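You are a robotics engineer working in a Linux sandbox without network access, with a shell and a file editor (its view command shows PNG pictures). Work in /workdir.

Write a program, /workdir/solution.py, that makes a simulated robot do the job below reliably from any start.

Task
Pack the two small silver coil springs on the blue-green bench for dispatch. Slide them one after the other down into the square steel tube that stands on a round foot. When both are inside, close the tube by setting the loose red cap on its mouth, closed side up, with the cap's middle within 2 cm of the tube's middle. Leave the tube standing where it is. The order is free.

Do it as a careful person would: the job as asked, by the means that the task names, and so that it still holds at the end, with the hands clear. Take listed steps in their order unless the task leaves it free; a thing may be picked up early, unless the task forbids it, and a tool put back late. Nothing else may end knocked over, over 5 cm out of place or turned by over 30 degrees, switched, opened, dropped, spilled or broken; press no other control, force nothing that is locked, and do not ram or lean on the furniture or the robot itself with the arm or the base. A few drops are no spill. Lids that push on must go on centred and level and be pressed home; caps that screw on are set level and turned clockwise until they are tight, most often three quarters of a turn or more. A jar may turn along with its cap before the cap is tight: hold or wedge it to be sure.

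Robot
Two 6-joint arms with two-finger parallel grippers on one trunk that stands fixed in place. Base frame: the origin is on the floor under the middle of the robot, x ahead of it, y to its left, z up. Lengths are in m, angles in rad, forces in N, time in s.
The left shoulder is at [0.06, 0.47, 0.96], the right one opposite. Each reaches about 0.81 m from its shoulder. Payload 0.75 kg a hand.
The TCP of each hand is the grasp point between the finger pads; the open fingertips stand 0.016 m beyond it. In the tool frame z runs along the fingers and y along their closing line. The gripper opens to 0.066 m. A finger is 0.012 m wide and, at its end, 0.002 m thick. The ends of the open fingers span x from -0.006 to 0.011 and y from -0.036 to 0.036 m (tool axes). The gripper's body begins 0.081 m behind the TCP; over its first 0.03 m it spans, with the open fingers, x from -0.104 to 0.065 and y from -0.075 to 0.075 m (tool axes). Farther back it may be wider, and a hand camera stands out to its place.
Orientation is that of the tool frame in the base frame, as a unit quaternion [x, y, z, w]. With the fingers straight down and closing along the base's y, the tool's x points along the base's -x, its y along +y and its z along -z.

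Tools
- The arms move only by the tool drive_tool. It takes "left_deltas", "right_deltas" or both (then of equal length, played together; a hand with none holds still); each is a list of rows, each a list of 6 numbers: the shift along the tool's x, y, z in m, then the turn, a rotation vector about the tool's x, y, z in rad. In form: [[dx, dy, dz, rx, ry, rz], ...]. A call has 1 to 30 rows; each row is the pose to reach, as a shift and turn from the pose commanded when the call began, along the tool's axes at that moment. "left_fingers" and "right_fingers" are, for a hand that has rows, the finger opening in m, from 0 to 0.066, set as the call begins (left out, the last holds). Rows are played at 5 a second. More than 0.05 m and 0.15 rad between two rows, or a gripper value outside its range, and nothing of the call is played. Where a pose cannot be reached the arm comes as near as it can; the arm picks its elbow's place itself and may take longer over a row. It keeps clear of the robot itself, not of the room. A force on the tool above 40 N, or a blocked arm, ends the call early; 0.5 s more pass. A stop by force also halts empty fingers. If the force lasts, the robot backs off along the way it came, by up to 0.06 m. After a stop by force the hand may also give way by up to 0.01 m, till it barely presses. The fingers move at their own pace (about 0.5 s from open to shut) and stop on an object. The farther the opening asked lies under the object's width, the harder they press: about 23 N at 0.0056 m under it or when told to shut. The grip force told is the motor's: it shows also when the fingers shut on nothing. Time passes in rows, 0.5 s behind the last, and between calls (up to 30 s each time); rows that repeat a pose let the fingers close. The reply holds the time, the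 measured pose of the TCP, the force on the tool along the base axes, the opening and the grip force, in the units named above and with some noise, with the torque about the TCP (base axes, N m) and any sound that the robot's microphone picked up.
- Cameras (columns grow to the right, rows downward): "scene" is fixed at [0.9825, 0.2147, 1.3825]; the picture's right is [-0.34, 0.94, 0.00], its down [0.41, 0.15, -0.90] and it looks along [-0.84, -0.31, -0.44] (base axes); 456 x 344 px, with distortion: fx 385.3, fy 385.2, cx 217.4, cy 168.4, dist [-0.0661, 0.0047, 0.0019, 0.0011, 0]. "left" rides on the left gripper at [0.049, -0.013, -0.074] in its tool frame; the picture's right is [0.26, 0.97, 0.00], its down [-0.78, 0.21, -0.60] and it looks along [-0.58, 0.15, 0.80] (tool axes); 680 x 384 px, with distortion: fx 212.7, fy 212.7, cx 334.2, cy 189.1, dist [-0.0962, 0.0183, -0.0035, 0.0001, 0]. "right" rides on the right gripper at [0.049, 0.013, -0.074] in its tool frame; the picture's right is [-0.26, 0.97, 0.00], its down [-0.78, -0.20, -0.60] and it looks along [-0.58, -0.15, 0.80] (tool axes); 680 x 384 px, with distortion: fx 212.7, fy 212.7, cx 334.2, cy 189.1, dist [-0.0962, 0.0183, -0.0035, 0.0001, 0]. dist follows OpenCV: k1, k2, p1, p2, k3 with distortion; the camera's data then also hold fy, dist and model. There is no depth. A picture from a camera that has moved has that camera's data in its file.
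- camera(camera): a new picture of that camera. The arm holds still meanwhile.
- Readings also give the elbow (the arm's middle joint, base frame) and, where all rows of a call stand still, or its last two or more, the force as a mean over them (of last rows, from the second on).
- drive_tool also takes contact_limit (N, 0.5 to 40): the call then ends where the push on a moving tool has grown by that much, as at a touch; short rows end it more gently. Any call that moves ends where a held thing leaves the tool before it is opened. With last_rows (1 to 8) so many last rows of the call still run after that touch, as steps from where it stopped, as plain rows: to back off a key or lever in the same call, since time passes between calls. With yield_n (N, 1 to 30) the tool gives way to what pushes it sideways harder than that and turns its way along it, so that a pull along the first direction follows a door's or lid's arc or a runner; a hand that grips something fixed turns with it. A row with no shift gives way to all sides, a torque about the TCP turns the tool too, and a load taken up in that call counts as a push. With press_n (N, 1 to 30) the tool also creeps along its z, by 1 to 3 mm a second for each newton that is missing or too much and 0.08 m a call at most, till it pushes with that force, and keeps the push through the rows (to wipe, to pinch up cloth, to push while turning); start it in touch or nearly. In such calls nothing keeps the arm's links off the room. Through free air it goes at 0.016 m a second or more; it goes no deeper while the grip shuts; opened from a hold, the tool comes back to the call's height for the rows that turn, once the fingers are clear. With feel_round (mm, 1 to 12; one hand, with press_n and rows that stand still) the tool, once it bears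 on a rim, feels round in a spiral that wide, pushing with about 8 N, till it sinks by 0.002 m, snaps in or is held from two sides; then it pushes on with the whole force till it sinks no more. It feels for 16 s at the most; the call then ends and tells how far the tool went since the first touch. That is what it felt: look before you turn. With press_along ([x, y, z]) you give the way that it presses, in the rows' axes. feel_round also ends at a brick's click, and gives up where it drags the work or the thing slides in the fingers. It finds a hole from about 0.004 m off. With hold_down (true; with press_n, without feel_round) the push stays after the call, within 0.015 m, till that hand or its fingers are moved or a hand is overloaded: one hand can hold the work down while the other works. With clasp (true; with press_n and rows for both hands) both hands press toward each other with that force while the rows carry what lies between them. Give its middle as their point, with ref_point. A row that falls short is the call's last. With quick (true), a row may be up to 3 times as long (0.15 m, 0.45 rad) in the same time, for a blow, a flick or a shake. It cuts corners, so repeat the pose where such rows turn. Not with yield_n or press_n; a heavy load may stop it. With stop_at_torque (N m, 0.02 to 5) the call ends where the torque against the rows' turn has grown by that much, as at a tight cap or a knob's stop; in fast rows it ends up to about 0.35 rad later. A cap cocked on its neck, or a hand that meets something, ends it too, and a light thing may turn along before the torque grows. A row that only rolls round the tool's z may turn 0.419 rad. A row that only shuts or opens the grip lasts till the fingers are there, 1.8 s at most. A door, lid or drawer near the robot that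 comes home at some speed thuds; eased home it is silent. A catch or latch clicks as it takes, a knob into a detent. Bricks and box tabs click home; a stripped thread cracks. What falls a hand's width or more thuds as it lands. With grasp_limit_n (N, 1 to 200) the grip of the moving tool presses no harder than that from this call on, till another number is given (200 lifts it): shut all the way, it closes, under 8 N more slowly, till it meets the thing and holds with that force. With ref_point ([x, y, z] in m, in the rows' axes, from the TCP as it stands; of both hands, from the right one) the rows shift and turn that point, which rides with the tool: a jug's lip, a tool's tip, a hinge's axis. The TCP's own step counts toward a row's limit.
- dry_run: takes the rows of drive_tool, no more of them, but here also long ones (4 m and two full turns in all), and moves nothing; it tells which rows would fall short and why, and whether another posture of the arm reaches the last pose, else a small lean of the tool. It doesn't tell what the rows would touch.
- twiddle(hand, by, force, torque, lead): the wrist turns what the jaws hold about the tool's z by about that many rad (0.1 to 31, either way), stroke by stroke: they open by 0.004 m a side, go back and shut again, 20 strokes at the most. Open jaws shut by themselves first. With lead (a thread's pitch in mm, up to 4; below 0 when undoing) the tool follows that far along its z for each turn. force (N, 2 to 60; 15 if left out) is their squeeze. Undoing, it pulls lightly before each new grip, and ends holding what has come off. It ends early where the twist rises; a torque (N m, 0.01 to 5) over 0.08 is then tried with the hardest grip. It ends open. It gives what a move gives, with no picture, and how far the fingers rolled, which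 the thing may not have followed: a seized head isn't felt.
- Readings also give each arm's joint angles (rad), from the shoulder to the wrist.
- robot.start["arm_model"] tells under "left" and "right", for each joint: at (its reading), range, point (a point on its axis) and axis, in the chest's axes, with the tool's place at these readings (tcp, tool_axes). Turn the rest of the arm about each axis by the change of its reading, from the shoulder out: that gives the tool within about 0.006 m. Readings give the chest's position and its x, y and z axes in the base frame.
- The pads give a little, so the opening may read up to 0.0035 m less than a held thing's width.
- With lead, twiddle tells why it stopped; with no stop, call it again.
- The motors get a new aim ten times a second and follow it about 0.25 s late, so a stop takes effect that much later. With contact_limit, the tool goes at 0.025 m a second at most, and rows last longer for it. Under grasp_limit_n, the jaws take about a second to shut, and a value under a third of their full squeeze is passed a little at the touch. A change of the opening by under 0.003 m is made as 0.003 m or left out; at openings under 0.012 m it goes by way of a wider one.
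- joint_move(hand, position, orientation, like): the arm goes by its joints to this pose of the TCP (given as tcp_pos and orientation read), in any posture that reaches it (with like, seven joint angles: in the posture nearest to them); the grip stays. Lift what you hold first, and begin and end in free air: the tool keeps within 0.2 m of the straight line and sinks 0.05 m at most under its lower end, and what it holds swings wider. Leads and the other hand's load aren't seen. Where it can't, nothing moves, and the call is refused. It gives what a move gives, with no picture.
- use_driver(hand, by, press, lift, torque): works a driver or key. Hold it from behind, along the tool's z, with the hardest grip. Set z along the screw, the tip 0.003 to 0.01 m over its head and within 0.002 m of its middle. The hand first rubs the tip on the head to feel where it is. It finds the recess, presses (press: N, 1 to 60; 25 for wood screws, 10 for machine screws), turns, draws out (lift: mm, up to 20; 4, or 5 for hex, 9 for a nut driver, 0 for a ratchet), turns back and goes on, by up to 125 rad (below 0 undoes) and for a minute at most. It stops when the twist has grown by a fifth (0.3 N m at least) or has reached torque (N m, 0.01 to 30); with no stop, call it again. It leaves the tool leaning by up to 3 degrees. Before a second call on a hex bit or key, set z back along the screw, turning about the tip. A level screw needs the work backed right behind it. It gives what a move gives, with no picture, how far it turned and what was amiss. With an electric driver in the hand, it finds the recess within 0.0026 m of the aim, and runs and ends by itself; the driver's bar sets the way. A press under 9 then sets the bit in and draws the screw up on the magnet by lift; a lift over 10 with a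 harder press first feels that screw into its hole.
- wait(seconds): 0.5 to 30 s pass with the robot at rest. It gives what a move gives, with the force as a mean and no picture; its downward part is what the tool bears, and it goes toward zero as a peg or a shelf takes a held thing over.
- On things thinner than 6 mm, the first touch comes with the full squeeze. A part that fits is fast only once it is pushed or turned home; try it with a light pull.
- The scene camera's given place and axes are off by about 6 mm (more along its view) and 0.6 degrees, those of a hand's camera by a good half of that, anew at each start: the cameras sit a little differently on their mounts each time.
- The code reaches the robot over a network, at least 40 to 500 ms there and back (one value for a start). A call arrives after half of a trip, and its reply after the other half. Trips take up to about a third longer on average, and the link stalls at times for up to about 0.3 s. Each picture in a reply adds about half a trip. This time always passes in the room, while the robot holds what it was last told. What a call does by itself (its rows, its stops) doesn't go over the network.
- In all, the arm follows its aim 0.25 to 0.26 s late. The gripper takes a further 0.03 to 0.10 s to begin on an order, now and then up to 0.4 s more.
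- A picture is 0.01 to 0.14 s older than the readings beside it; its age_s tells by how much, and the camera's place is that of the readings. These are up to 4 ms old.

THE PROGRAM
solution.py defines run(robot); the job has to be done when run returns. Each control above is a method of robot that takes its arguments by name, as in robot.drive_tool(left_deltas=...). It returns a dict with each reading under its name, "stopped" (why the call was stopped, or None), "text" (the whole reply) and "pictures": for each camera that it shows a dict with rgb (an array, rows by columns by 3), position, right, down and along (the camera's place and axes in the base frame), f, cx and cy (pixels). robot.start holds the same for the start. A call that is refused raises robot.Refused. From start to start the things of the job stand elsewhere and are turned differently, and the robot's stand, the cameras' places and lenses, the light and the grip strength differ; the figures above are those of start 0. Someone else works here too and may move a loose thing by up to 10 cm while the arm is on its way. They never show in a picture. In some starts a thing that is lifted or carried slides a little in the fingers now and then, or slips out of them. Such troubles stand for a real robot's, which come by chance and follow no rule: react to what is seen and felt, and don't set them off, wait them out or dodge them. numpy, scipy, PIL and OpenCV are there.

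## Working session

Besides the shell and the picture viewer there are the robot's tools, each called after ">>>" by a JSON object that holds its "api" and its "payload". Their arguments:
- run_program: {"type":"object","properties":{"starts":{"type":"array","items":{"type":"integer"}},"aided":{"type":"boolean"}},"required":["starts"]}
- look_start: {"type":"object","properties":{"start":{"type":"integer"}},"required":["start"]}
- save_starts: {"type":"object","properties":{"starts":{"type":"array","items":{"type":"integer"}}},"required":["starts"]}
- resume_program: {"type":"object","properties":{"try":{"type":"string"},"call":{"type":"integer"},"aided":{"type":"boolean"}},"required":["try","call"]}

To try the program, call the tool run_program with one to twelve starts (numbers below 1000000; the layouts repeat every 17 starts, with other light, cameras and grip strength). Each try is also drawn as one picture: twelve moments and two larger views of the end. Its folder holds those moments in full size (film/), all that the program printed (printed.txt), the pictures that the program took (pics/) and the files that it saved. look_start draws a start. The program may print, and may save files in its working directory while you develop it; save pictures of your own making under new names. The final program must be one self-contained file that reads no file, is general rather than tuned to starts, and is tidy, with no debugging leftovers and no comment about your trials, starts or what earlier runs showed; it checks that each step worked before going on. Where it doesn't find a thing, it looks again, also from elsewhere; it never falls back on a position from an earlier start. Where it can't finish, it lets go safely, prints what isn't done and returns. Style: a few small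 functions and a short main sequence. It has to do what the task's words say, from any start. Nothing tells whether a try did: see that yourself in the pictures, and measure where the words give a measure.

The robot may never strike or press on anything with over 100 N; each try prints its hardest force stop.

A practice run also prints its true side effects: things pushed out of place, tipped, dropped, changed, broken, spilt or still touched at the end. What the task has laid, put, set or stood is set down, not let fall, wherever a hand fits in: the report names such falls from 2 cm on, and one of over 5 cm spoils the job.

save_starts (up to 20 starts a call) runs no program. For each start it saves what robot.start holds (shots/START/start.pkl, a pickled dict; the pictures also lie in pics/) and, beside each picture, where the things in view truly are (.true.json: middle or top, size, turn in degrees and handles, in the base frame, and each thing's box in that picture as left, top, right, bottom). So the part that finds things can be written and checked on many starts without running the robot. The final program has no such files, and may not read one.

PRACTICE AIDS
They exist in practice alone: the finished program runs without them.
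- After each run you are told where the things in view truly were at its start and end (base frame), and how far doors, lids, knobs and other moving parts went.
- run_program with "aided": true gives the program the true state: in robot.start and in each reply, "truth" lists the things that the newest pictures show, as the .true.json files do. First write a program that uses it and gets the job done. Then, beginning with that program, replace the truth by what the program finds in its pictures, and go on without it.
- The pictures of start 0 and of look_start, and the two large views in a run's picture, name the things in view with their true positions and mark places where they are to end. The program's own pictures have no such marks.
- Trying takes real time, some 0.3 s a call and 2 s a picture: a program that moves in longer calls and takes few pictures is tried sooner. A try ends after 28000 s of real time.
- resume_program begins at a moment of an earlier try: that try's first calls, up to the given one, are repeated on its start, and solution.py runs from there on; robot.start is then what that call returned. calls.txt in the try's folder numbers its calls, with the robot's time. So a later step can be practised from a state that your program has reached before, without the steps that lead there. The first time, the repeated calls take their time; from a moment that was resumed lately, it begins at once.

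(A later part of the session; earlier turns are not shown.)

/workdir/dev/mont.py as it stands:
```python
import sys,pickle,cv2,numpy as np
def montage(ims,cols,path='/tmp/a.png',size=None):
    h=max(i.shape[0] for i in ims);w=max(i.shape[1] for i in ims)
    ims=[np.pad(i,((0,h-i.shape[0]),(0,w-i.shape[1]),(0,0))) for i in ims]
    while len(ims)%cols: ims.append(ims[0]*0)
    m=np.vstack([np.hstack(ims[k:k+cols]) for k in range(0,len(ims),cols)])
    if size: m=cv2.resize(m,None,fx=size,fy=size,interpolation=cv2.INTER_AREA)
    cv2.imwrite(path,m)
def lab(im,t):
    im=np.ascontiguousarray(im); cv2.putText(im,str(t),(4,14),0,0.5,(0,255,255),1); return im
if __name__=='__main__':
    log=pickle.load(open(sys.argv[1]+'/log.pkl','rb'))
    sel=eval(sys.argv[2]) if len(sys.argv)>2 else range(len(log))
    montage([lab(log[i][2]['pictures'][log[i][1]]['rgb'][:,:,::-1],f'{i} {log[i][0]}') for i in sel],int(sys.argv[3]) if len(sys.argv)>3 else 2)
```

>>> {"api": "run_program", "payload": {"starts": [609,610,611,612,613,614,615,616,617,618,619,620], "aided": false}}

```text
start 609: the program ran to its end; ended at 300 s after 143 calls; force stops 0; side effects: none; picture: runs/024_start609/film.png
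truly, at the start (base frame, m): medium coil spring middle [0.345, 0.164, 0.87], turned 79.0 degrees; rod pot middle [0.314, -0.009, 0.91], turned 27.0 degrees; medium coil spring middle [0.592, -0.06, 0.87], turned 178.0 degrees; lid middle [0.43, 0.04, 0.861], turned 0.0 degrees; empty small spool middle [0.455, 0.23, 0.9], turned -134.0 degrees; empty small spool middle [0.57, 0.23, 0.9], turned -167.0 degrees; small wire spool middle [0.42, 0.505, 1.027], turned 102.0 degrees
truly, at the end (base frame, m): rod pot middle [0.314, -0.009, 0.91], turned 27.0 degrees; lid middle [0.315, -0.009, 0.981], turned -26.0 degrees; small wire spool middle [0.42, 0.505, 1.027], turned 102.0 degrees; hand winder supply pin middle [0.42, 0.505, 0.963], turned to 0.0 degrees (shut 0.0, open 360.0); empty small spool middle [0.455, 0.23, 0.9], turned -134.0 degrees; hand winder reset button middle [0.55, 0.405, 0.91], slid to -0.0 (shut 0.0, open 0.004); empty small spool middle [0.57, 0.23, 0.9], turned -167.0 degrees; hand winder take-up pin middle [0.62, 0.505, 0.964], turned to 0.0 degrees (shut 0.0, open 360.0)
truly, parts that move: hand winder supply pin turns from 0 (shut) to 360 (open) degrees: 0 at the start, 0 to 0 on the way, 0 at the end; hand winder reset button slides from 0 (shut) to 4 (open) mm: -0 at the start, -0 to -0 on the way, -0 at the end; hand winder take-up pin turns from 0 (shut) to 360 (open) degrees: 0 at the start, 0 to 0 on the way, 0 at the end; hand winder crank handle turns from 0 (shut) to 360 (open) degrees: 0 at the start, 0 to 0 on the way, 0 at the end; setter bench shims drawer slides from 0 (shut) to 392 (open) mm: 0 at the start, 0 to 0 on the way, 0 at the end

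start 610: the program ran to its end; ended at 305 s after 141 calls; force stops 0; side effects: none; picture: runs/024_start610/film.png
truly, at the start (base frame, m): medium coil spring middle [0.435, 0.126, 0.87], turned 54.0 degrees; rod pot middle [0.371, -0.066, 0.91], turned -122.0 degrees; medium coil spring middle [0.572, -0.072, 0.87], turned -28.0 degrees; lid middle [0.48, 0.04, 0.861], turned 0.0 degrees; empty small spool middle [0.505, 0.23, 0.9], turned -134.0 degrees
truly, at the end (base frame, m): rod pot middle [0.37, -0.066, 0.91], turned -122.0 degrees; lid middle [0.371, -0.066, 0.981], turned -17.0 degrees; small wire spool middle [0.47, 0.505, 1.027], turned 102.0 degrees; hand winder supply pin middle [0.47, 0.505, 0.963], turned to 0.0 degrees (shut 0.0, open 360.0); empty small spool middle [0.505, 0.23, 0.9], turned -134.0 degrees; hand winder reset button middle [0.6, 0.405, 0.91], slid to -0.0 (shut 0.0, open 0.004)
truly, parts that move: hand winder supply pin turns from 0 (shut) to 360 (open) degrees: 0 at the start, 0 to 0 on the way, 0 at the end; hand winder reset button slides from 0 (shut) to 4 (open) mm: -0 at the start, -0 to -0 on the way, -0 at the end; hand winder crank handle turns from 0 (shut) to 360 (open) degrees: 0 at the start, 0 to 0 on the way, 0 at the end; hand winder take-up pin turns from 0 (shut) to 360 (open) degrees: 0 at the start, 0 to 0 on the way, 0 at the end; setter bench shims drawer slides from 0 (shut) to 392 (open) mm: 0 at the start, 0 to 0 on the way, 0 at the end

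start 611: the program ran to its end; ended at 306 s after 140 calls; force stops 0; side effects: none; picture: runs/024_start611/film.png
truly, at the start (base frame, m): medium coil spring middle [0.34, 0.136, 0.87], turned 79.0 degrees; rod pot middle [0.344, -0.117, 0.91], turned -112.0 degrees; medium coil spring middle [0.557, -0.102, 0.87], turned -159.0 degrees; lid middle [0.43, -0.01, 0.861], turned 0.0 degrees; empty small spool middle [0.455, 0.18, 0.9], turned -134.0 degrees; empty small spool middle [0.57, 0.18, 0.9], turned -167.0 degrees; small wire spool middle [0.42, 0.455, 1.027], turned 102.0 degrees; hand winder supply pin middle [0.42, 0.455, 0.963], turned to 0.0 degrees (shut 0.0, open 360.0); hand winder reset button middle [0.55, 0.355, 0.91], slid to -0.0 (shut 0.0, open 0.004)
truly, at the end (base frame, m): rod pot middle [0.344, -0.117, 0.91], turned -112.0 degrees; lid middle [0.346, -0.118, 0.981], turned -13.0 degrees; small wire spool middle [0.42, 0.455, 1.027], turned 102.0 degrees; hand winder supply pin middle [0.42, 0.455, 0.963], turned to 0.0 degrees (shut 0.0, open 360.0); empty small spool middle [0.455, 0.18, 0.9], turned -134.0 degrees; hand winder reset button middle [0.55, 0.355, 0.91], slid to -0.0 (shut 0.0, open 0.004); hand winder take-up pin middle [0.62, 0.455, 0.964], turned to 0.0 degrees (shut 0.0, open 360.0); empty small spool middle [0.57, 0.18, 0.9], turned -167.0 degrees
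truly, parts that move: hand winder supply pin turns from 0 (shut) to 360 (open) degrees: 0 at the start, 0 to 0 on the way, 0 at the end; hand winder reset button slides from 0 (shut) to 4 (open) mm: -0 at the start, -0 to -0 on the way, -0 at the end; hand winder take-up pin turns from 0 (shut) to 360 (open) degrees: 0 at the start, 0 to 0 on the way, 0 at the end; hand winder crank handle turns from 0 (shut) to 360 (open) degrees: 0 at the start, 0 to 0 on the way, 0 at the end; setter bench shims drawer slides from 0 (shut) to 392 (open) mm: 0 at the start, 0 to 0 on the way, 0 at the end

start 612: the program ran to its end; ended at 266 s after 140 calls; force stops 0; side effects: none; picture: runs/024_start612/film.png
truly, at the start (base frame, m): medium coil spring middle [0.465, 0.117, 0.87], turned -85.0 degrees; rod pot middle [0.365, -0.013, 0.91], turned -165.0 degrees; medium coil spring middle [0.545, -0.079, 0.87], turned 84.0 degrees; lid middle [0.48, 0.04, 0.861], turned 0.0 degrees; empty small spool middle [0.505, 0.23, 0.9], turned -134.0 degrees
truly, at the end (base frame, m): rod pot middle [0.365, -0.013, 0.91], turned -165.0 degrees; lid middle [0.366, -0.013, 0.981], turned -20.0 degrees; small wire spool middle [0.47, 0.505, 1.027], turned 102.0 degrees; hand winder supply pin middle [0.47, 0.505, 0.963], turned to 0.0 degrees (shut 0.0, open 360.0); empty small spool middle [0.505, 0.23, 0.9], turned -134.0 degrees; hand winder reset button middle [0.6, 0.405, 0.91], slid to -0.0 (shut 0.0, open 0.004)
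truly, parts that move: hand winder supply pin turns from 0 (shut) to 360 (open) degrees: 0 at the start, 0 to 0 on the way, 0 at the end; hand winder reset button slides from 0 (shut) to 4 (open) mm: -0 at the start, -0 to -0 on the way, -0 at the end; hand winder crank handle turns from 0 (shut) to 360 (open) degrees: 0 at the start, 0 to 0 on the way, 0 at the end; hand winder take-up pin turns from 0 (shut) to 360 (open) degrees: 0 at the start, 0 to 0 on the way, 0 at the end; setter bench shims drawer slides from 0 (shut) to 392 (open) mm: 0 at the start, 0 to 0 on the way, 0 at the end

start 613: the program ran to its end; ended at 298 s after 141 calls; force stops 0; side effects: none; picture: runs/024_start613/film.png
truly, at the start (base frame, m): medium coil spring middle [0.502, 0.092, 0.87], turned -168.0 degrees; rod pot middle [0.429, 0.0, 0.91], turned 79.0 degrees; medium coil spring middle [0.543, -0.038, 0.87], turned -153.0 degrees; lid middle [0.53, 0.04, 0.861], turned 0.0 degrees; empty small spool middle [0.555, 0.23, 0.9], turned -134.0 degrees
truly, at the end (base frame, m): rod pot middle [0.429, 0.001, 0.91], turned 79.0 degrees; lid middle [0.431, 0.001, 0.981], turned -2.0 degrees; small wire spool middle [0.52, 0.505, 1.027], turned 102.0 degrees; hand winder supply pin middle [0.52, 0.505, 0.963], turned to 0.0 degrees (shut 0.0, open 360.0); empty small spool middle [0.555, 0.23, 0.9], turned -134.0 degrees
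truly, parts that move: hand winder supply pin turns from 0 (shut) to 360 (open) degrees: 0 at the start, 0 to 0 on the way, 0 at the end; hand winder reset button slides from 0 (shut) to 4 (open) mm: -0 at the start, -0 to -0 on the way, -0 at the end; hand winder crank handle turns from 0 (shut) to 360 (open) degrees: 0 at the start, 0 to 0 on the way, 0 at the end

start 614: the program ran to its end; ended at 267 s after 142 calls; force stops 0; side effects: none; picture: runs/024_start614/film.png
truly, at the start (base frame, m): medium coil spring middle [0.33, 0.166, 0.87], turned 71.0 degrees; rod pot middle [0.393, -0.02, 0.91], turned -41.0 degrees; medium coil spring middle [0.607, 0.014, 0.87], turned 153.0 degrees; lid middle [0.43, 0.09, 0.861], turned 0.0 degrees; empty small spool middle [0.455, 0.28, 0.9], turned -134.0 degrees; empty small spool middle [0.57, 0.28, 0.9], turned -167.0 degrees; small wire spool middle [0.42, 0.555, 1.027], turned 102.0 degrees; hand winder supply pin middle [0.42, 0.555, 0.963], turned to 0.0 degrees (shut 0.0, open 360.0)
truly, at the end (base frame, m): rod pot middle [0.393, -0.02, 0.91], turned -41.0 degrees; lid middle [0.394, -0.02, 0.981], turned -3.0 degrees; small wire spool middle [0.42, 0.555, 1.027], turned 102.0 degrees; hand winder supply pin middle [0.42, 0.555, 0.963], turned to 0.0 degrees (shut 0.0, open 360.0); empty small spool middle [0.455, 0.28, 0.9], turned -134.0 degrees; hand winder reset button middle [0.55, 0.455, 0.91], slid to -0.0 (shut 0.0, open 0.004); empty small spool middle [0.57, 0.28, 0.9], turned -167.0 degrees
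truly, parts that move: hand winder supply pin turns from 0 (shut) to 360 (open) degrees: 0 at the start, 0 to 0 on the way, 0 at the end; hand winder reset button slides from 0 (shut) to 4 (open) mm: -0 at the start, -0 to -0 on the way, -0 at the end; hand winder crank handle turns from 0 (shut) to 360 (open) degrees: 0 at the start, 0 to 0 on the way, 0 at the end; setter bench shims drawer slides from 0 (shut) to 392 (open) mm: 0 at the start, 0 to 0 on the way, 0 at the end

start 615: the program ran to its end; ended at 287 s after 142 calls; force stops 0; side effects: none; picture: runs/024_start615/film.png
truly, at the start (base frame, m): medium coil spring middle [0.332, 0.101, 0.87], turned 29.0 degrees; rod pot middle [0.364, -0.104, 0.91], turned 158.0 degrees; medium coil spring middle [0.587, -0.037, 0.87], turned 121.0 degrees; lid middle [0.43, -0.01, 0.861], turned 0.0 degrees; small wire spool middle [0.42, 0.455, 1.027], turned 102.0 degrees; hand winder supply pin middle [0.42, 0.455, 0.963], turned to 0.0 degrees (shut 0.0, open 360.0); hand winder reset button middle [0.55, 0.355, 0.91], slid to -0.0 (shut 0.0, open 0.004); hand winder take-up pin middle [0.62, 0.455, 0.964], turned to 0.0 degrees (shut 0.0, open 360.0); empty small spool middle [0.455, 0.18, 0.9], turned -134.0 degrees
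truly, at the end (base frame, m): rod pot middle [0.363, -0.104, 0.91], turned 158.0 degrees; lid middle [0.364, -0.104, 0.981], turned -12.0 degrees; small wire spool middle [0.42, 0.455, 1.027], turned 102.0 degrees; hand winder supply pin middle [0.42, 0.455, 0.963], turned to 0.0 degrees (shut 0.0, open 360.0); empty small spool middle [0.455, 0.18, 0.9], turned -134.0 degrees; hand winder reset button middle [0.55, 0.355, 0.91], slid to -0.0 (shut 0.0, open 0.004); hand winder take-up pin middle [0.62, 0.455, 0.964], turned to 0.0 degrees (shut 0.0, open 360.0); empty small spool middle [0.57, 0.18, 0.9], turned -167.0 degrees
truly, parts that move: hand winder supply pin turns from 0 (shut) to 360 (open) degrees: 0 at the start, 0 to 0 on the way, 0 at the end; hand winder reset button slides from 0 (shut) to 4 (open) mm: -0 at the start, -0 to -0 on the way, -0 at the end; hand winder take-up pin turns from 0 (shut) to 360 (open) degrees: 0 at the start, 0 to 0 on the way, 0 at the end; hand winder crank handle turns from 0 (shut) to 360 (open) degrees: 0 at the start, 0 to 0 on the way, 0 at the end

start 616: the program ran to its end; ended at 504 s after 215 calls; force stops 0; side effects: none; picture: runs/024_start616/film.png
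truly, at the start (base frame, m): medium coil spring middle [0.469, 0.071, 0.87], turned -156.0 degrees; rod pot middle [0.47, -0.104, 0.91], turned -114.0 degrees; medium coil spring middle [0.563, -0.051, 0.87], turned 101.0 degrees; lid middle [0.48, -0.01, 0.861], turned 0.0 degrees; empty small spool middle [0.505, 0.18, 0.9], turned -134.0 degrees; small wire spool middle [0.47, 0.455, 1.027], turned 102.0 degrees; empty small spool middle [0.62, 0.18, 0.9], turned -167.0 degrees
truly, at the end (base frame, m): rod pot middle [0.47, -0.105, 0.91], turned -114.0 degrees; medium coil spring middle [0.47, -0.107, 0.924], turned 117.0 degrees; lid middle [0.472, -0.103, 0.981], turned 22.0 degrees; small wire spool middle [0.47, 0.455, 1.027], turned 102.0 degrees; hand winder supply pin middle [0.47, 0.455, 0.963], turned to 0.0 degrees (shut 0.0, open 360.0); empty small spool middle [0.505, 0.18, 0.9], turned -134.0 degrees; hand winder reset button middle [0.6, 0.355, 0.91], slid to -0.0 (shut 0.0, open 0.004)
truly, parts that move: hand winder supply pin turns from 0 (shut) to 360 (open) degrees: 0 at the start, 0 to 0 on the way, 0 at the end; hand winder reset button slides from 0 (shut) to 4 (open) mm: -0 at the start, -0 to -0 on the way, -0 at the end; hand winder crank handle turns from 0 (shut) to 360 (open) degrees: 0 at the start, 0 to 0 on the way, 0 at the end; hand winder take-up pin turns from 0 (shut) to 360 (open) degrees: 0 at the start, 0 to 0 on the way, 0 at the end
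Trying again: the spring has slid in the fingers
Trying again: there is no room to reach the tube in this grip
Looking again: there is no room to reach the tube in this grip

start 617: the program ran to its end; ended at 318 s after 145 calls; force stops 0; side effects: none; picture: runs/024_start617/film.png
truly, at the start (base frame, m): medium coil spring middle [0.435, 0.048, 0.87], turned -178.0 degrees; rod pot middle [0.438, -0.057, 0.91], turned -111.0 degrees; medium coil spring middle [0.665, -0.108, 0.87], turned -35.0 degrees; lid middle [0.53, -0.01, 0.861], turned 0.0 degrees; empty small spool middle [0.555, 0.18, 0.9], turned -134.0 degrees; small wire spool middle [0.52, 0.455, 1.027], turned 102.0 degrees
truly, at the end (base frame, m): rod pot middle [0.438, -0.057, 0.91], turned -111.0 degrees; lid middle [0.438, -0.055, 0.981], turned 2.0 degrees; small wire spool middle [0.52, 0.455, 1.027], turned 102.0 degrees; hand winder supply pin middle [0.52, 0.455, 0.963], turned to 0.0 degrees (shut 0.0, open 360.0); empty small spool middle [0.555, 0.18, 0.9], turned -134.0 degrees
truly, parts that move: hand winder supply pin turns from 0 (shut) to 360 (open) degrees: 0 at the start, 0 to 0 on the way, 0 at the end; hand winder reset button slides from 0 (shut) to 4 (open) mm: -0 at the start, -0 to -0 on the way, -0 at the end; hand winder crank handle turns from 0 (shut) to 360 (open) degrees: 0 at the start, 0 to 0 on the way, 0 at the end; hand winder take-up pin turns from 0 (shut) to 360 (open) degrees: 0 at the start, 0 to 0 on the way, 0 at the end; setter bench shims drawer slides from 0 (shut) to 392 (open) mm: 0 at the start, 0 to 0 on the way, 0 at the end

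start 618: the program ran to its end; ended at 262 s after 146 calls; force stops 0; side effects: none; picture: runs/024_start618/film.png
truly, at the start (base frame, m): medium coil spring middle [0.376, 0.202, 0.87], turned -175.0 degrees; rod pot middle [0.42, -0.063, 0.91], turned 37.0 degrees; medium coil spring middle [0.55, 0.019, 0.87], turned 77.0 degrees; lid middle [0.48, 0.04, 0.861], turned 0.0 degrees; empty small spool middle [0.505, 0.23, 0.9], turned -134.0 degrees; small wire spool middle [0.47, 0.505, 1.027], turned 102.0 degrees
truly, at the end (base frame, m): rod pot middle [0.421, -0.063, 0.91], turned 37.0 degrees; lid middle [0.421, -0.064, 0.981], turned -12.0 degrees; small wire spool middle [0.47, 0.505, 1.027], turned 102.0 degrees; hand winder supply pin middle [0.47, 0.505, 0.963], turned to 0.0 degrees (shut 0.0, open 360.0); empty small spool middle [0.505, 0.23, 0.9], turned -134.0 degrees
truly, parts that move: hand winder supply pin turns from 0 (shut) to 360 (open) degrees: 0 at the start, 0 to 0 on the way, 0 at the end; hand winder reset button slides from 0 (shut) to 4 (open) mm: -0 at the start, -0 to -0 on the way, -0 at the end; hand winder crank handle turns from 0 (shut) to 360 (open) degrees: 0 at the start, 0 to 0 on the way, 0 at the end; hand winder take-up pin turns from 0 (shut) to 360 (open) degrees: 0 at the start, 0 to 0 on the way, 0 at the end; setter bench shims drawer slides from 0 (shut) to 392 (open) mm: 0 at the start, 0 to 0 on the way, 0 at the end
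Trying again: the spring has slid in the fingers

start 619: the program ran to its end; ended at 282 s after 156 calls; force stops 0; side effects: none; picture: runs/024_start619/film.png
truly, at the start (base frame, m): medium coil spring middle [0.504, 0.144, 0.87], turned -109.0 degrees; rod pot middle [0.436, -0.024, 0.91], turned -13.0 degrees; medium coil spring middle [0.609, 0.012, 0.87], turned -114.0 degrees; lid middle [0.53, 0.09, 0.861], turned 0.0 degrees; empty small spool middle [0.555, 0.28, 0.9], turned -134.0 degrees
truly, at the end (base frame, m): rod pot middle [0.436, -0.024, 0.91], turned -13.0 degrees; lid middle [0.437, -0.024, 0.981], turned -11.0 degrees; empty small spool middle [0.555, 0.28, 0.9], turned -134.0 degrees
truly, parts that move: hand winder supply pin turns from 0 (shut) to 360 (open) degrees: 0 at the start, 0 to 0 on the way, 0 at the end; hand winder reset button slides from 0 (shut) to 4 (open) mm: -0 at the start, -0 to -0 on the way, -0 at the end; hand winder crank handle turns from 0 (shut) to 360 (open) degrees: 0 at the start, 0 to 0 on the way, 0 at the end; setter bench shims drawer slides from 0 (shut) to 392 (open) mm: 0 at the start, 0 to 0 on the way, 0 at the end
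Trying again: the spring has met the rim

start 620: the program ran to its end; ended at 304 s after 157 calls; force stops 0; side effects: none; picture: runs/024_start620/film.png
truly, at the start (base frame, m): medium coil spring middle [0.477, 0.121, 0.87], turned -140.0 degrees; rod pot middle [0.374, -0.02, 0.91], turned -13.0 degrees; medium coil spring middle [0.637, -0.042, 0.87], turned 12.0 degrees; lid middle [0.48, 0.04, 0.861], turned 0.0 degrees; empty small spool middle [0.505, 0.23, 0.9], turned -134.0 degrees; small wire spool middle [0.47, 0.505, 1.027], turned 102.0 degrees; empty small spool middle [0.62, 0.23, 0.9], turned -167.0 degrees; hand winder supply pin middle [0.47, 0.505, 0.963], turned to 0.0 degrees (shut 0.0, open 360.0); hand winder reset button middle [0.6, 0.405, 0.91], slid to -0.0 (shut 0.0, open 0.004)
truly, at the end (base frame, m): rod pot middle [0.373, -0.02, 0.91], turned -13.0 degrees; lid middle [0.376, -0.02, 0.981], turned -22.0 degrees; small wire spool middle [0.47, 0.505, 1.027], turned 102.0 degrees; hand winder supply pin middle [0.47, 0.505, 0.963], turned to 0.0 degrees (shut 0.0, open 360.0); empty small spool middle [0.505, 0.23, 0.9], turned -134.0 degrees; hand winder reset button middle [0.6, 0.405, 0.91], slid to -0.0 (shut 0.0, open 0.004)
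truly, parts that move: hand winder supply pin turns from 0 (shut) to 360 (open) degrees: 0 at the start, 0 to 0 on the way, 0 at the end; hand winder reset button slides from 0 (shut) to 4 (open) mm: -0 at the start, -0 to -0 on the way, -0 at the end; hand winder crank handle turns from 0 (shut) to 360 (open) degrees: 0 at the start, 0 to 0 on the way, 0 at the end; hand winder take-up pin turns from 0 (shut) to 360 (open) degrees: 0 at the start, 0 to 0 on the way, 0 at the end; setter bench shims drawer slides from 0 (shut) to 392 (open) mm: 0 at the start, 0 to 0 on the way, 0 at the end
Trying again: the spring has met the rim
```

```bash
cd /workdir/dev && cat chk.py && python3 chk.py '024_*' && ls -la /tmp/a.png; cd /workdir; cmp solution.py dev/main_v6.py && echo same; for d in runs/024_*; do echo "$d: $(cat $d/printed.txt | tr '\n' '|')"; done; ls runs/024_start616 runs/024_start616/pics | head -120
```

```text
# per try: mouth after the second spring, and the last hand picture
from mont import *
import glob
ims=[]
for d in sorted(glob.glob('/workdir/runs/'+sys.argv[1])):
    P=sorted(p for p in glob.glob(d+'/pics/*.png') if '/000_' not in p)
    for k in (-10,-1):
        im=cv2.getRectSubPix(cv2.imread(P[k]),(100,100),(334,175))
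        if k==-10: im=(255*(im/255)**0.65).astype(np.uint8)
        ims.append(lab(cv2.resize(im,None,fx=1.6,fy=1.6,interpolation=cv2.INTER_CUBIC),d.split('start')[-1]))
montage(ims,8)
-rw-r--r-- 1 agent agent 779625 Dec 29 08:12 /tmp/a.png
same
runs/024_start609: 
runs/024_start610: 
runs/024_start611: 
runs/024_start612: 
runs/024_start613: 
runs/024_start614: 
runs/024_start615: 
runs/024_start616: Trying again: the spring has slid in the fingers|Trying again: there is no room to reach the tube in this grip|Looking again: there is no room to reach the tube in this grip|
runs/024_start617: 
runs/024_start618: Trying again: the spring has slid in the fingers|
runs/024_start619: Trying again: the spring has met the rim|
runs/024_start620: Trying again: the spring has met the rim|
runs/024_start616:
calls.txt
film
film.png
pics
printed.txt
solution.py

runs/024_start616/pics:
000_left.json
000_left.png
000_right.json
000_right.png
000_scene.json
000_scene.png
009_right.json
009_right.png
011_right.json
011_right.png
015_right.json
015_right.png
018_right.json
018_right.png
020_right.json
020_right.png
023_right.json
023_right.png
025_right.json
025_right.png
028_right.json
028_right.png
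035_left.json
035_left.png
037_left.json
037_left.png
040_left.json
040_left.png
042_left.json
042_left.png
045_left.json
045_left.png
047_left.json
047_left.png
050_left.json
050_left.png
052_left.json
052_left.png
061_right.json
061_right.png
063_right.json
063_right.png
066_right.json
066_right.png
068_right.json
068_right.png
078_right.json
078_right.png
081_right.json
081_right.png
083_right.json
083_right.png
085_right.json
085_right.png
088_right.json
088_right.png
090_right.json
090_right.png
097_right.json
097_right.png
106_left.json
106_left.png
109_left.json
109_left.png
111_left.json
111_left.png
113_left.json
113_left.png
119_left.json
119_left.png
122_left.json
122_left.png
124_left.json
124_left.png
126_left.json
126_left.png
129_left.json
129_left.png
146_left.json
146_left.png
148_left.json
148_left.png
151_left.json
151_left.png
153_left.json
153_left.png
155_left.json
155_left.png
157_left.json
157_left.png
159_left.json
159_left.png
162_left.json
162_left.png
167_right.json
167_right.png
169_right.json
169_right.png
173_right.json
173_right.png
175_right.json
175_right.png
177_right.json
177_right.png
179_right.json
179_right.png
181_right.json
181_right.png
183_right.json
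183_right.png
189_right.json
```

View /tmp/a.png

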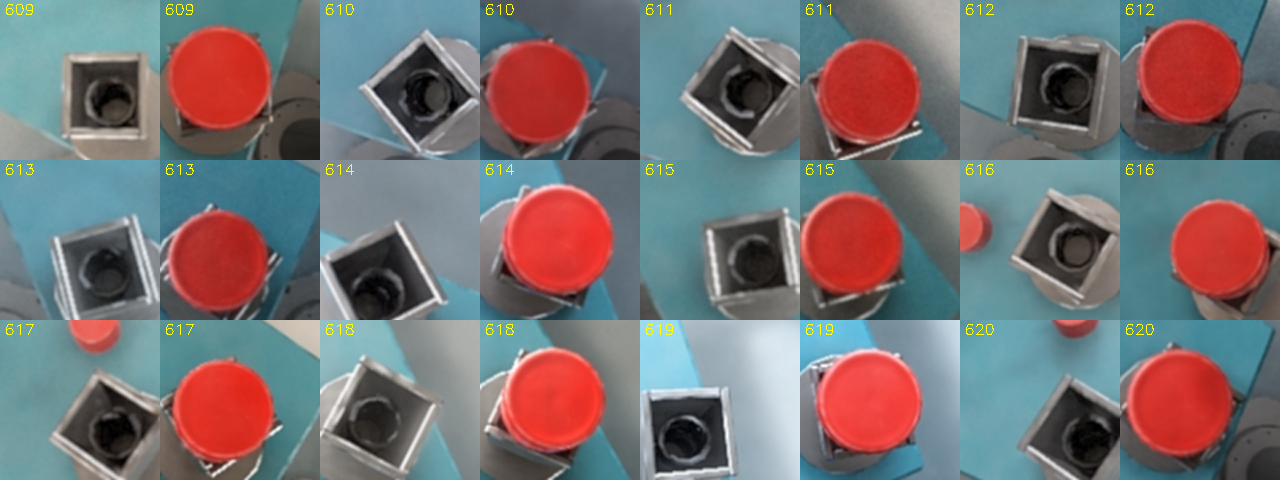

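View /workdir/runs/024_start616/film.png

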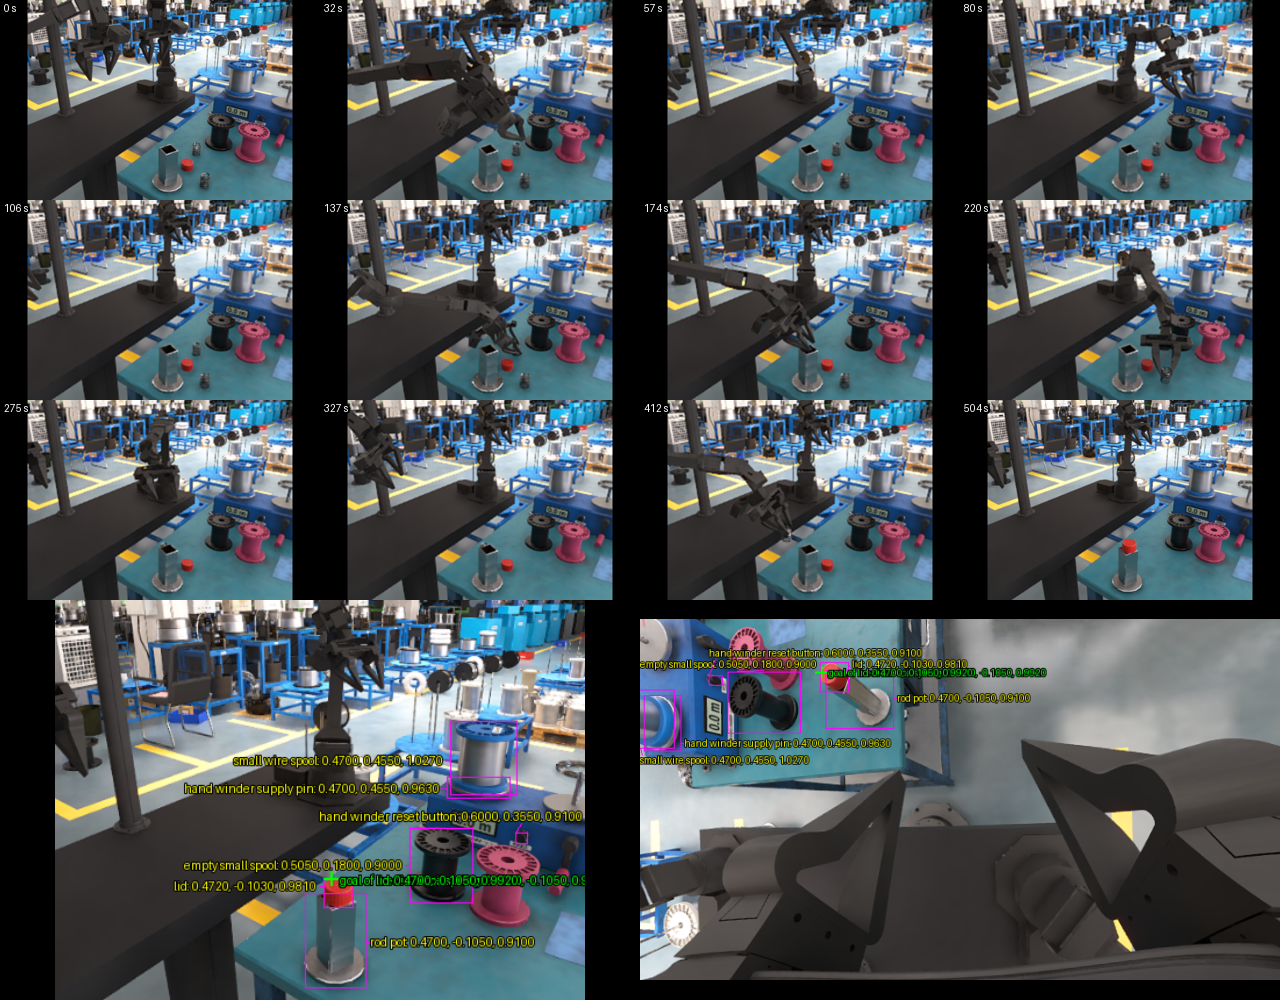

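```bash
cd /workdir && ls runs/024_start609/film && python3 - <<'E'
import cv2,glob,numpy as np
ims=[]
for d in sorted(glob.glob('runs/024_*')):
    f=cv2.imread(d+'/film.png')
    im=f[600:1000,55:585][130:,130:].copy()
    a=f[400:600,987:1253]
    a=cv2.resize(a[70:,70:],None,fx=2,fy=2,interpolation=cv2.INTER_CUBIC)
    cv2.putText(a,d[-3:],(4,18),0,0.6,(0,255,255),2)
    ims.append(a)
cv2.imwrite('/tmp/b.png',np.vstack([np.hstack(ims[i:i+4]) for i in (0,4,8)]))
E
```

```text
00_0s.png
01_20s.png
02_43s.png
03_61s.png
04_84s.png
05_103s.png
06_130s.png
07_154s.png
08_189s.png
09_227s.png
10_268s.png
11_300s.png
```

View /tmp/b.png

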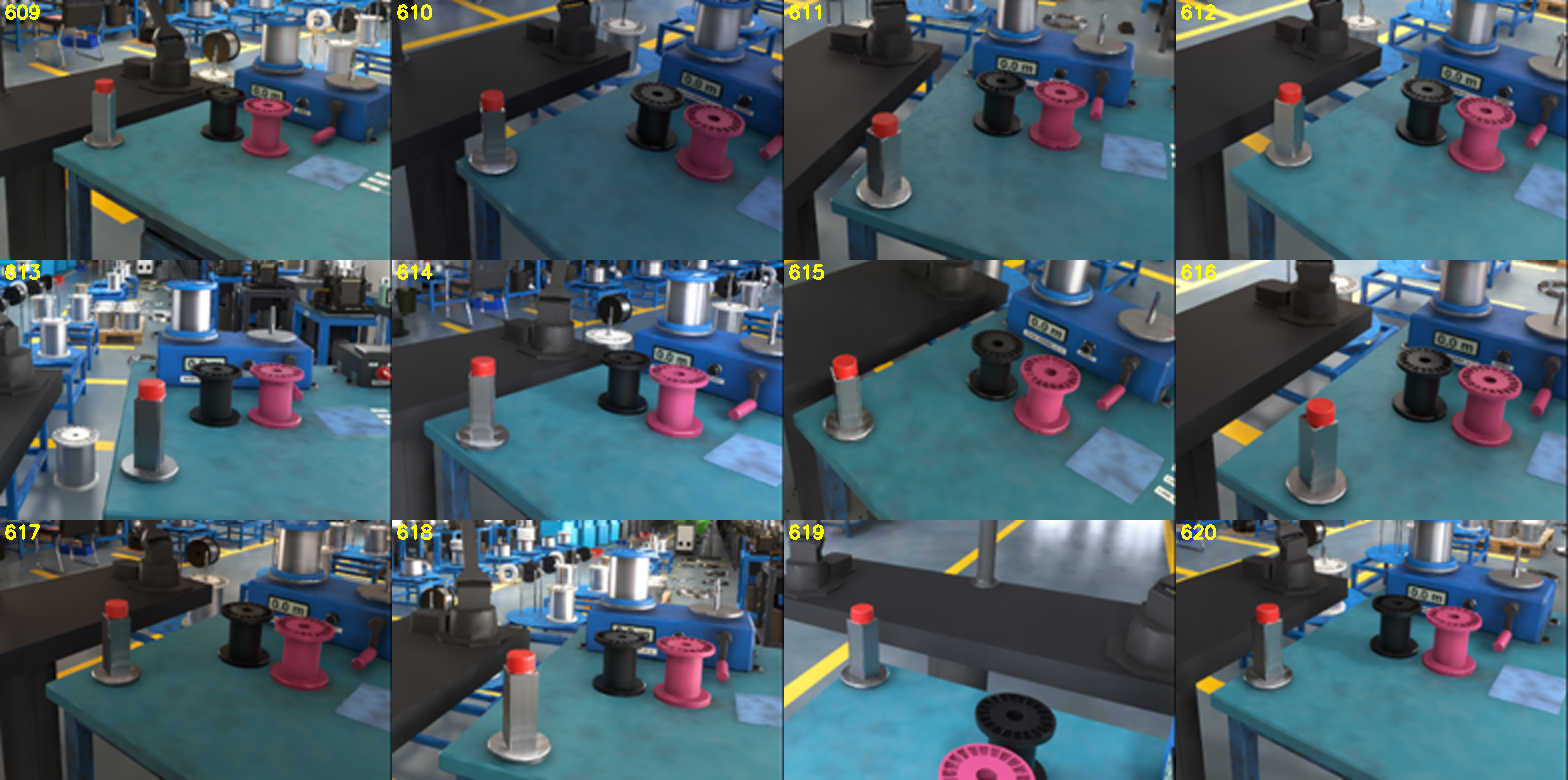

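```bash
cd /workdir && for d in runs/023_* runs/024_*; do cmp -s $d/solution.py solution.py || echo "differs $d"; [ -s $d/printed.txt ] && echo "$d: $(tr '\n' '|' < $d/printed.txt)"; done; ls -d runs/023_* runs/024_* | wc -l
```

```text
runs/023_start599: Trying again: there is no room to reach the tube in this grip|Looking again: there is no room to reach the tube in this grip|
runs/024_start616: Trying again: the spring has slid in the fingers|Trying again: there is no room to reach the tube in this grip|Looking again: there is no room to reach the tube in this grip|
runs/024_start618: Trying again: the spring has slid in the fingers|
runs/024_start619: Trying again: the spring has met the rim|
runs/024_start620: Trying again: the spring has met the rim|
24
```

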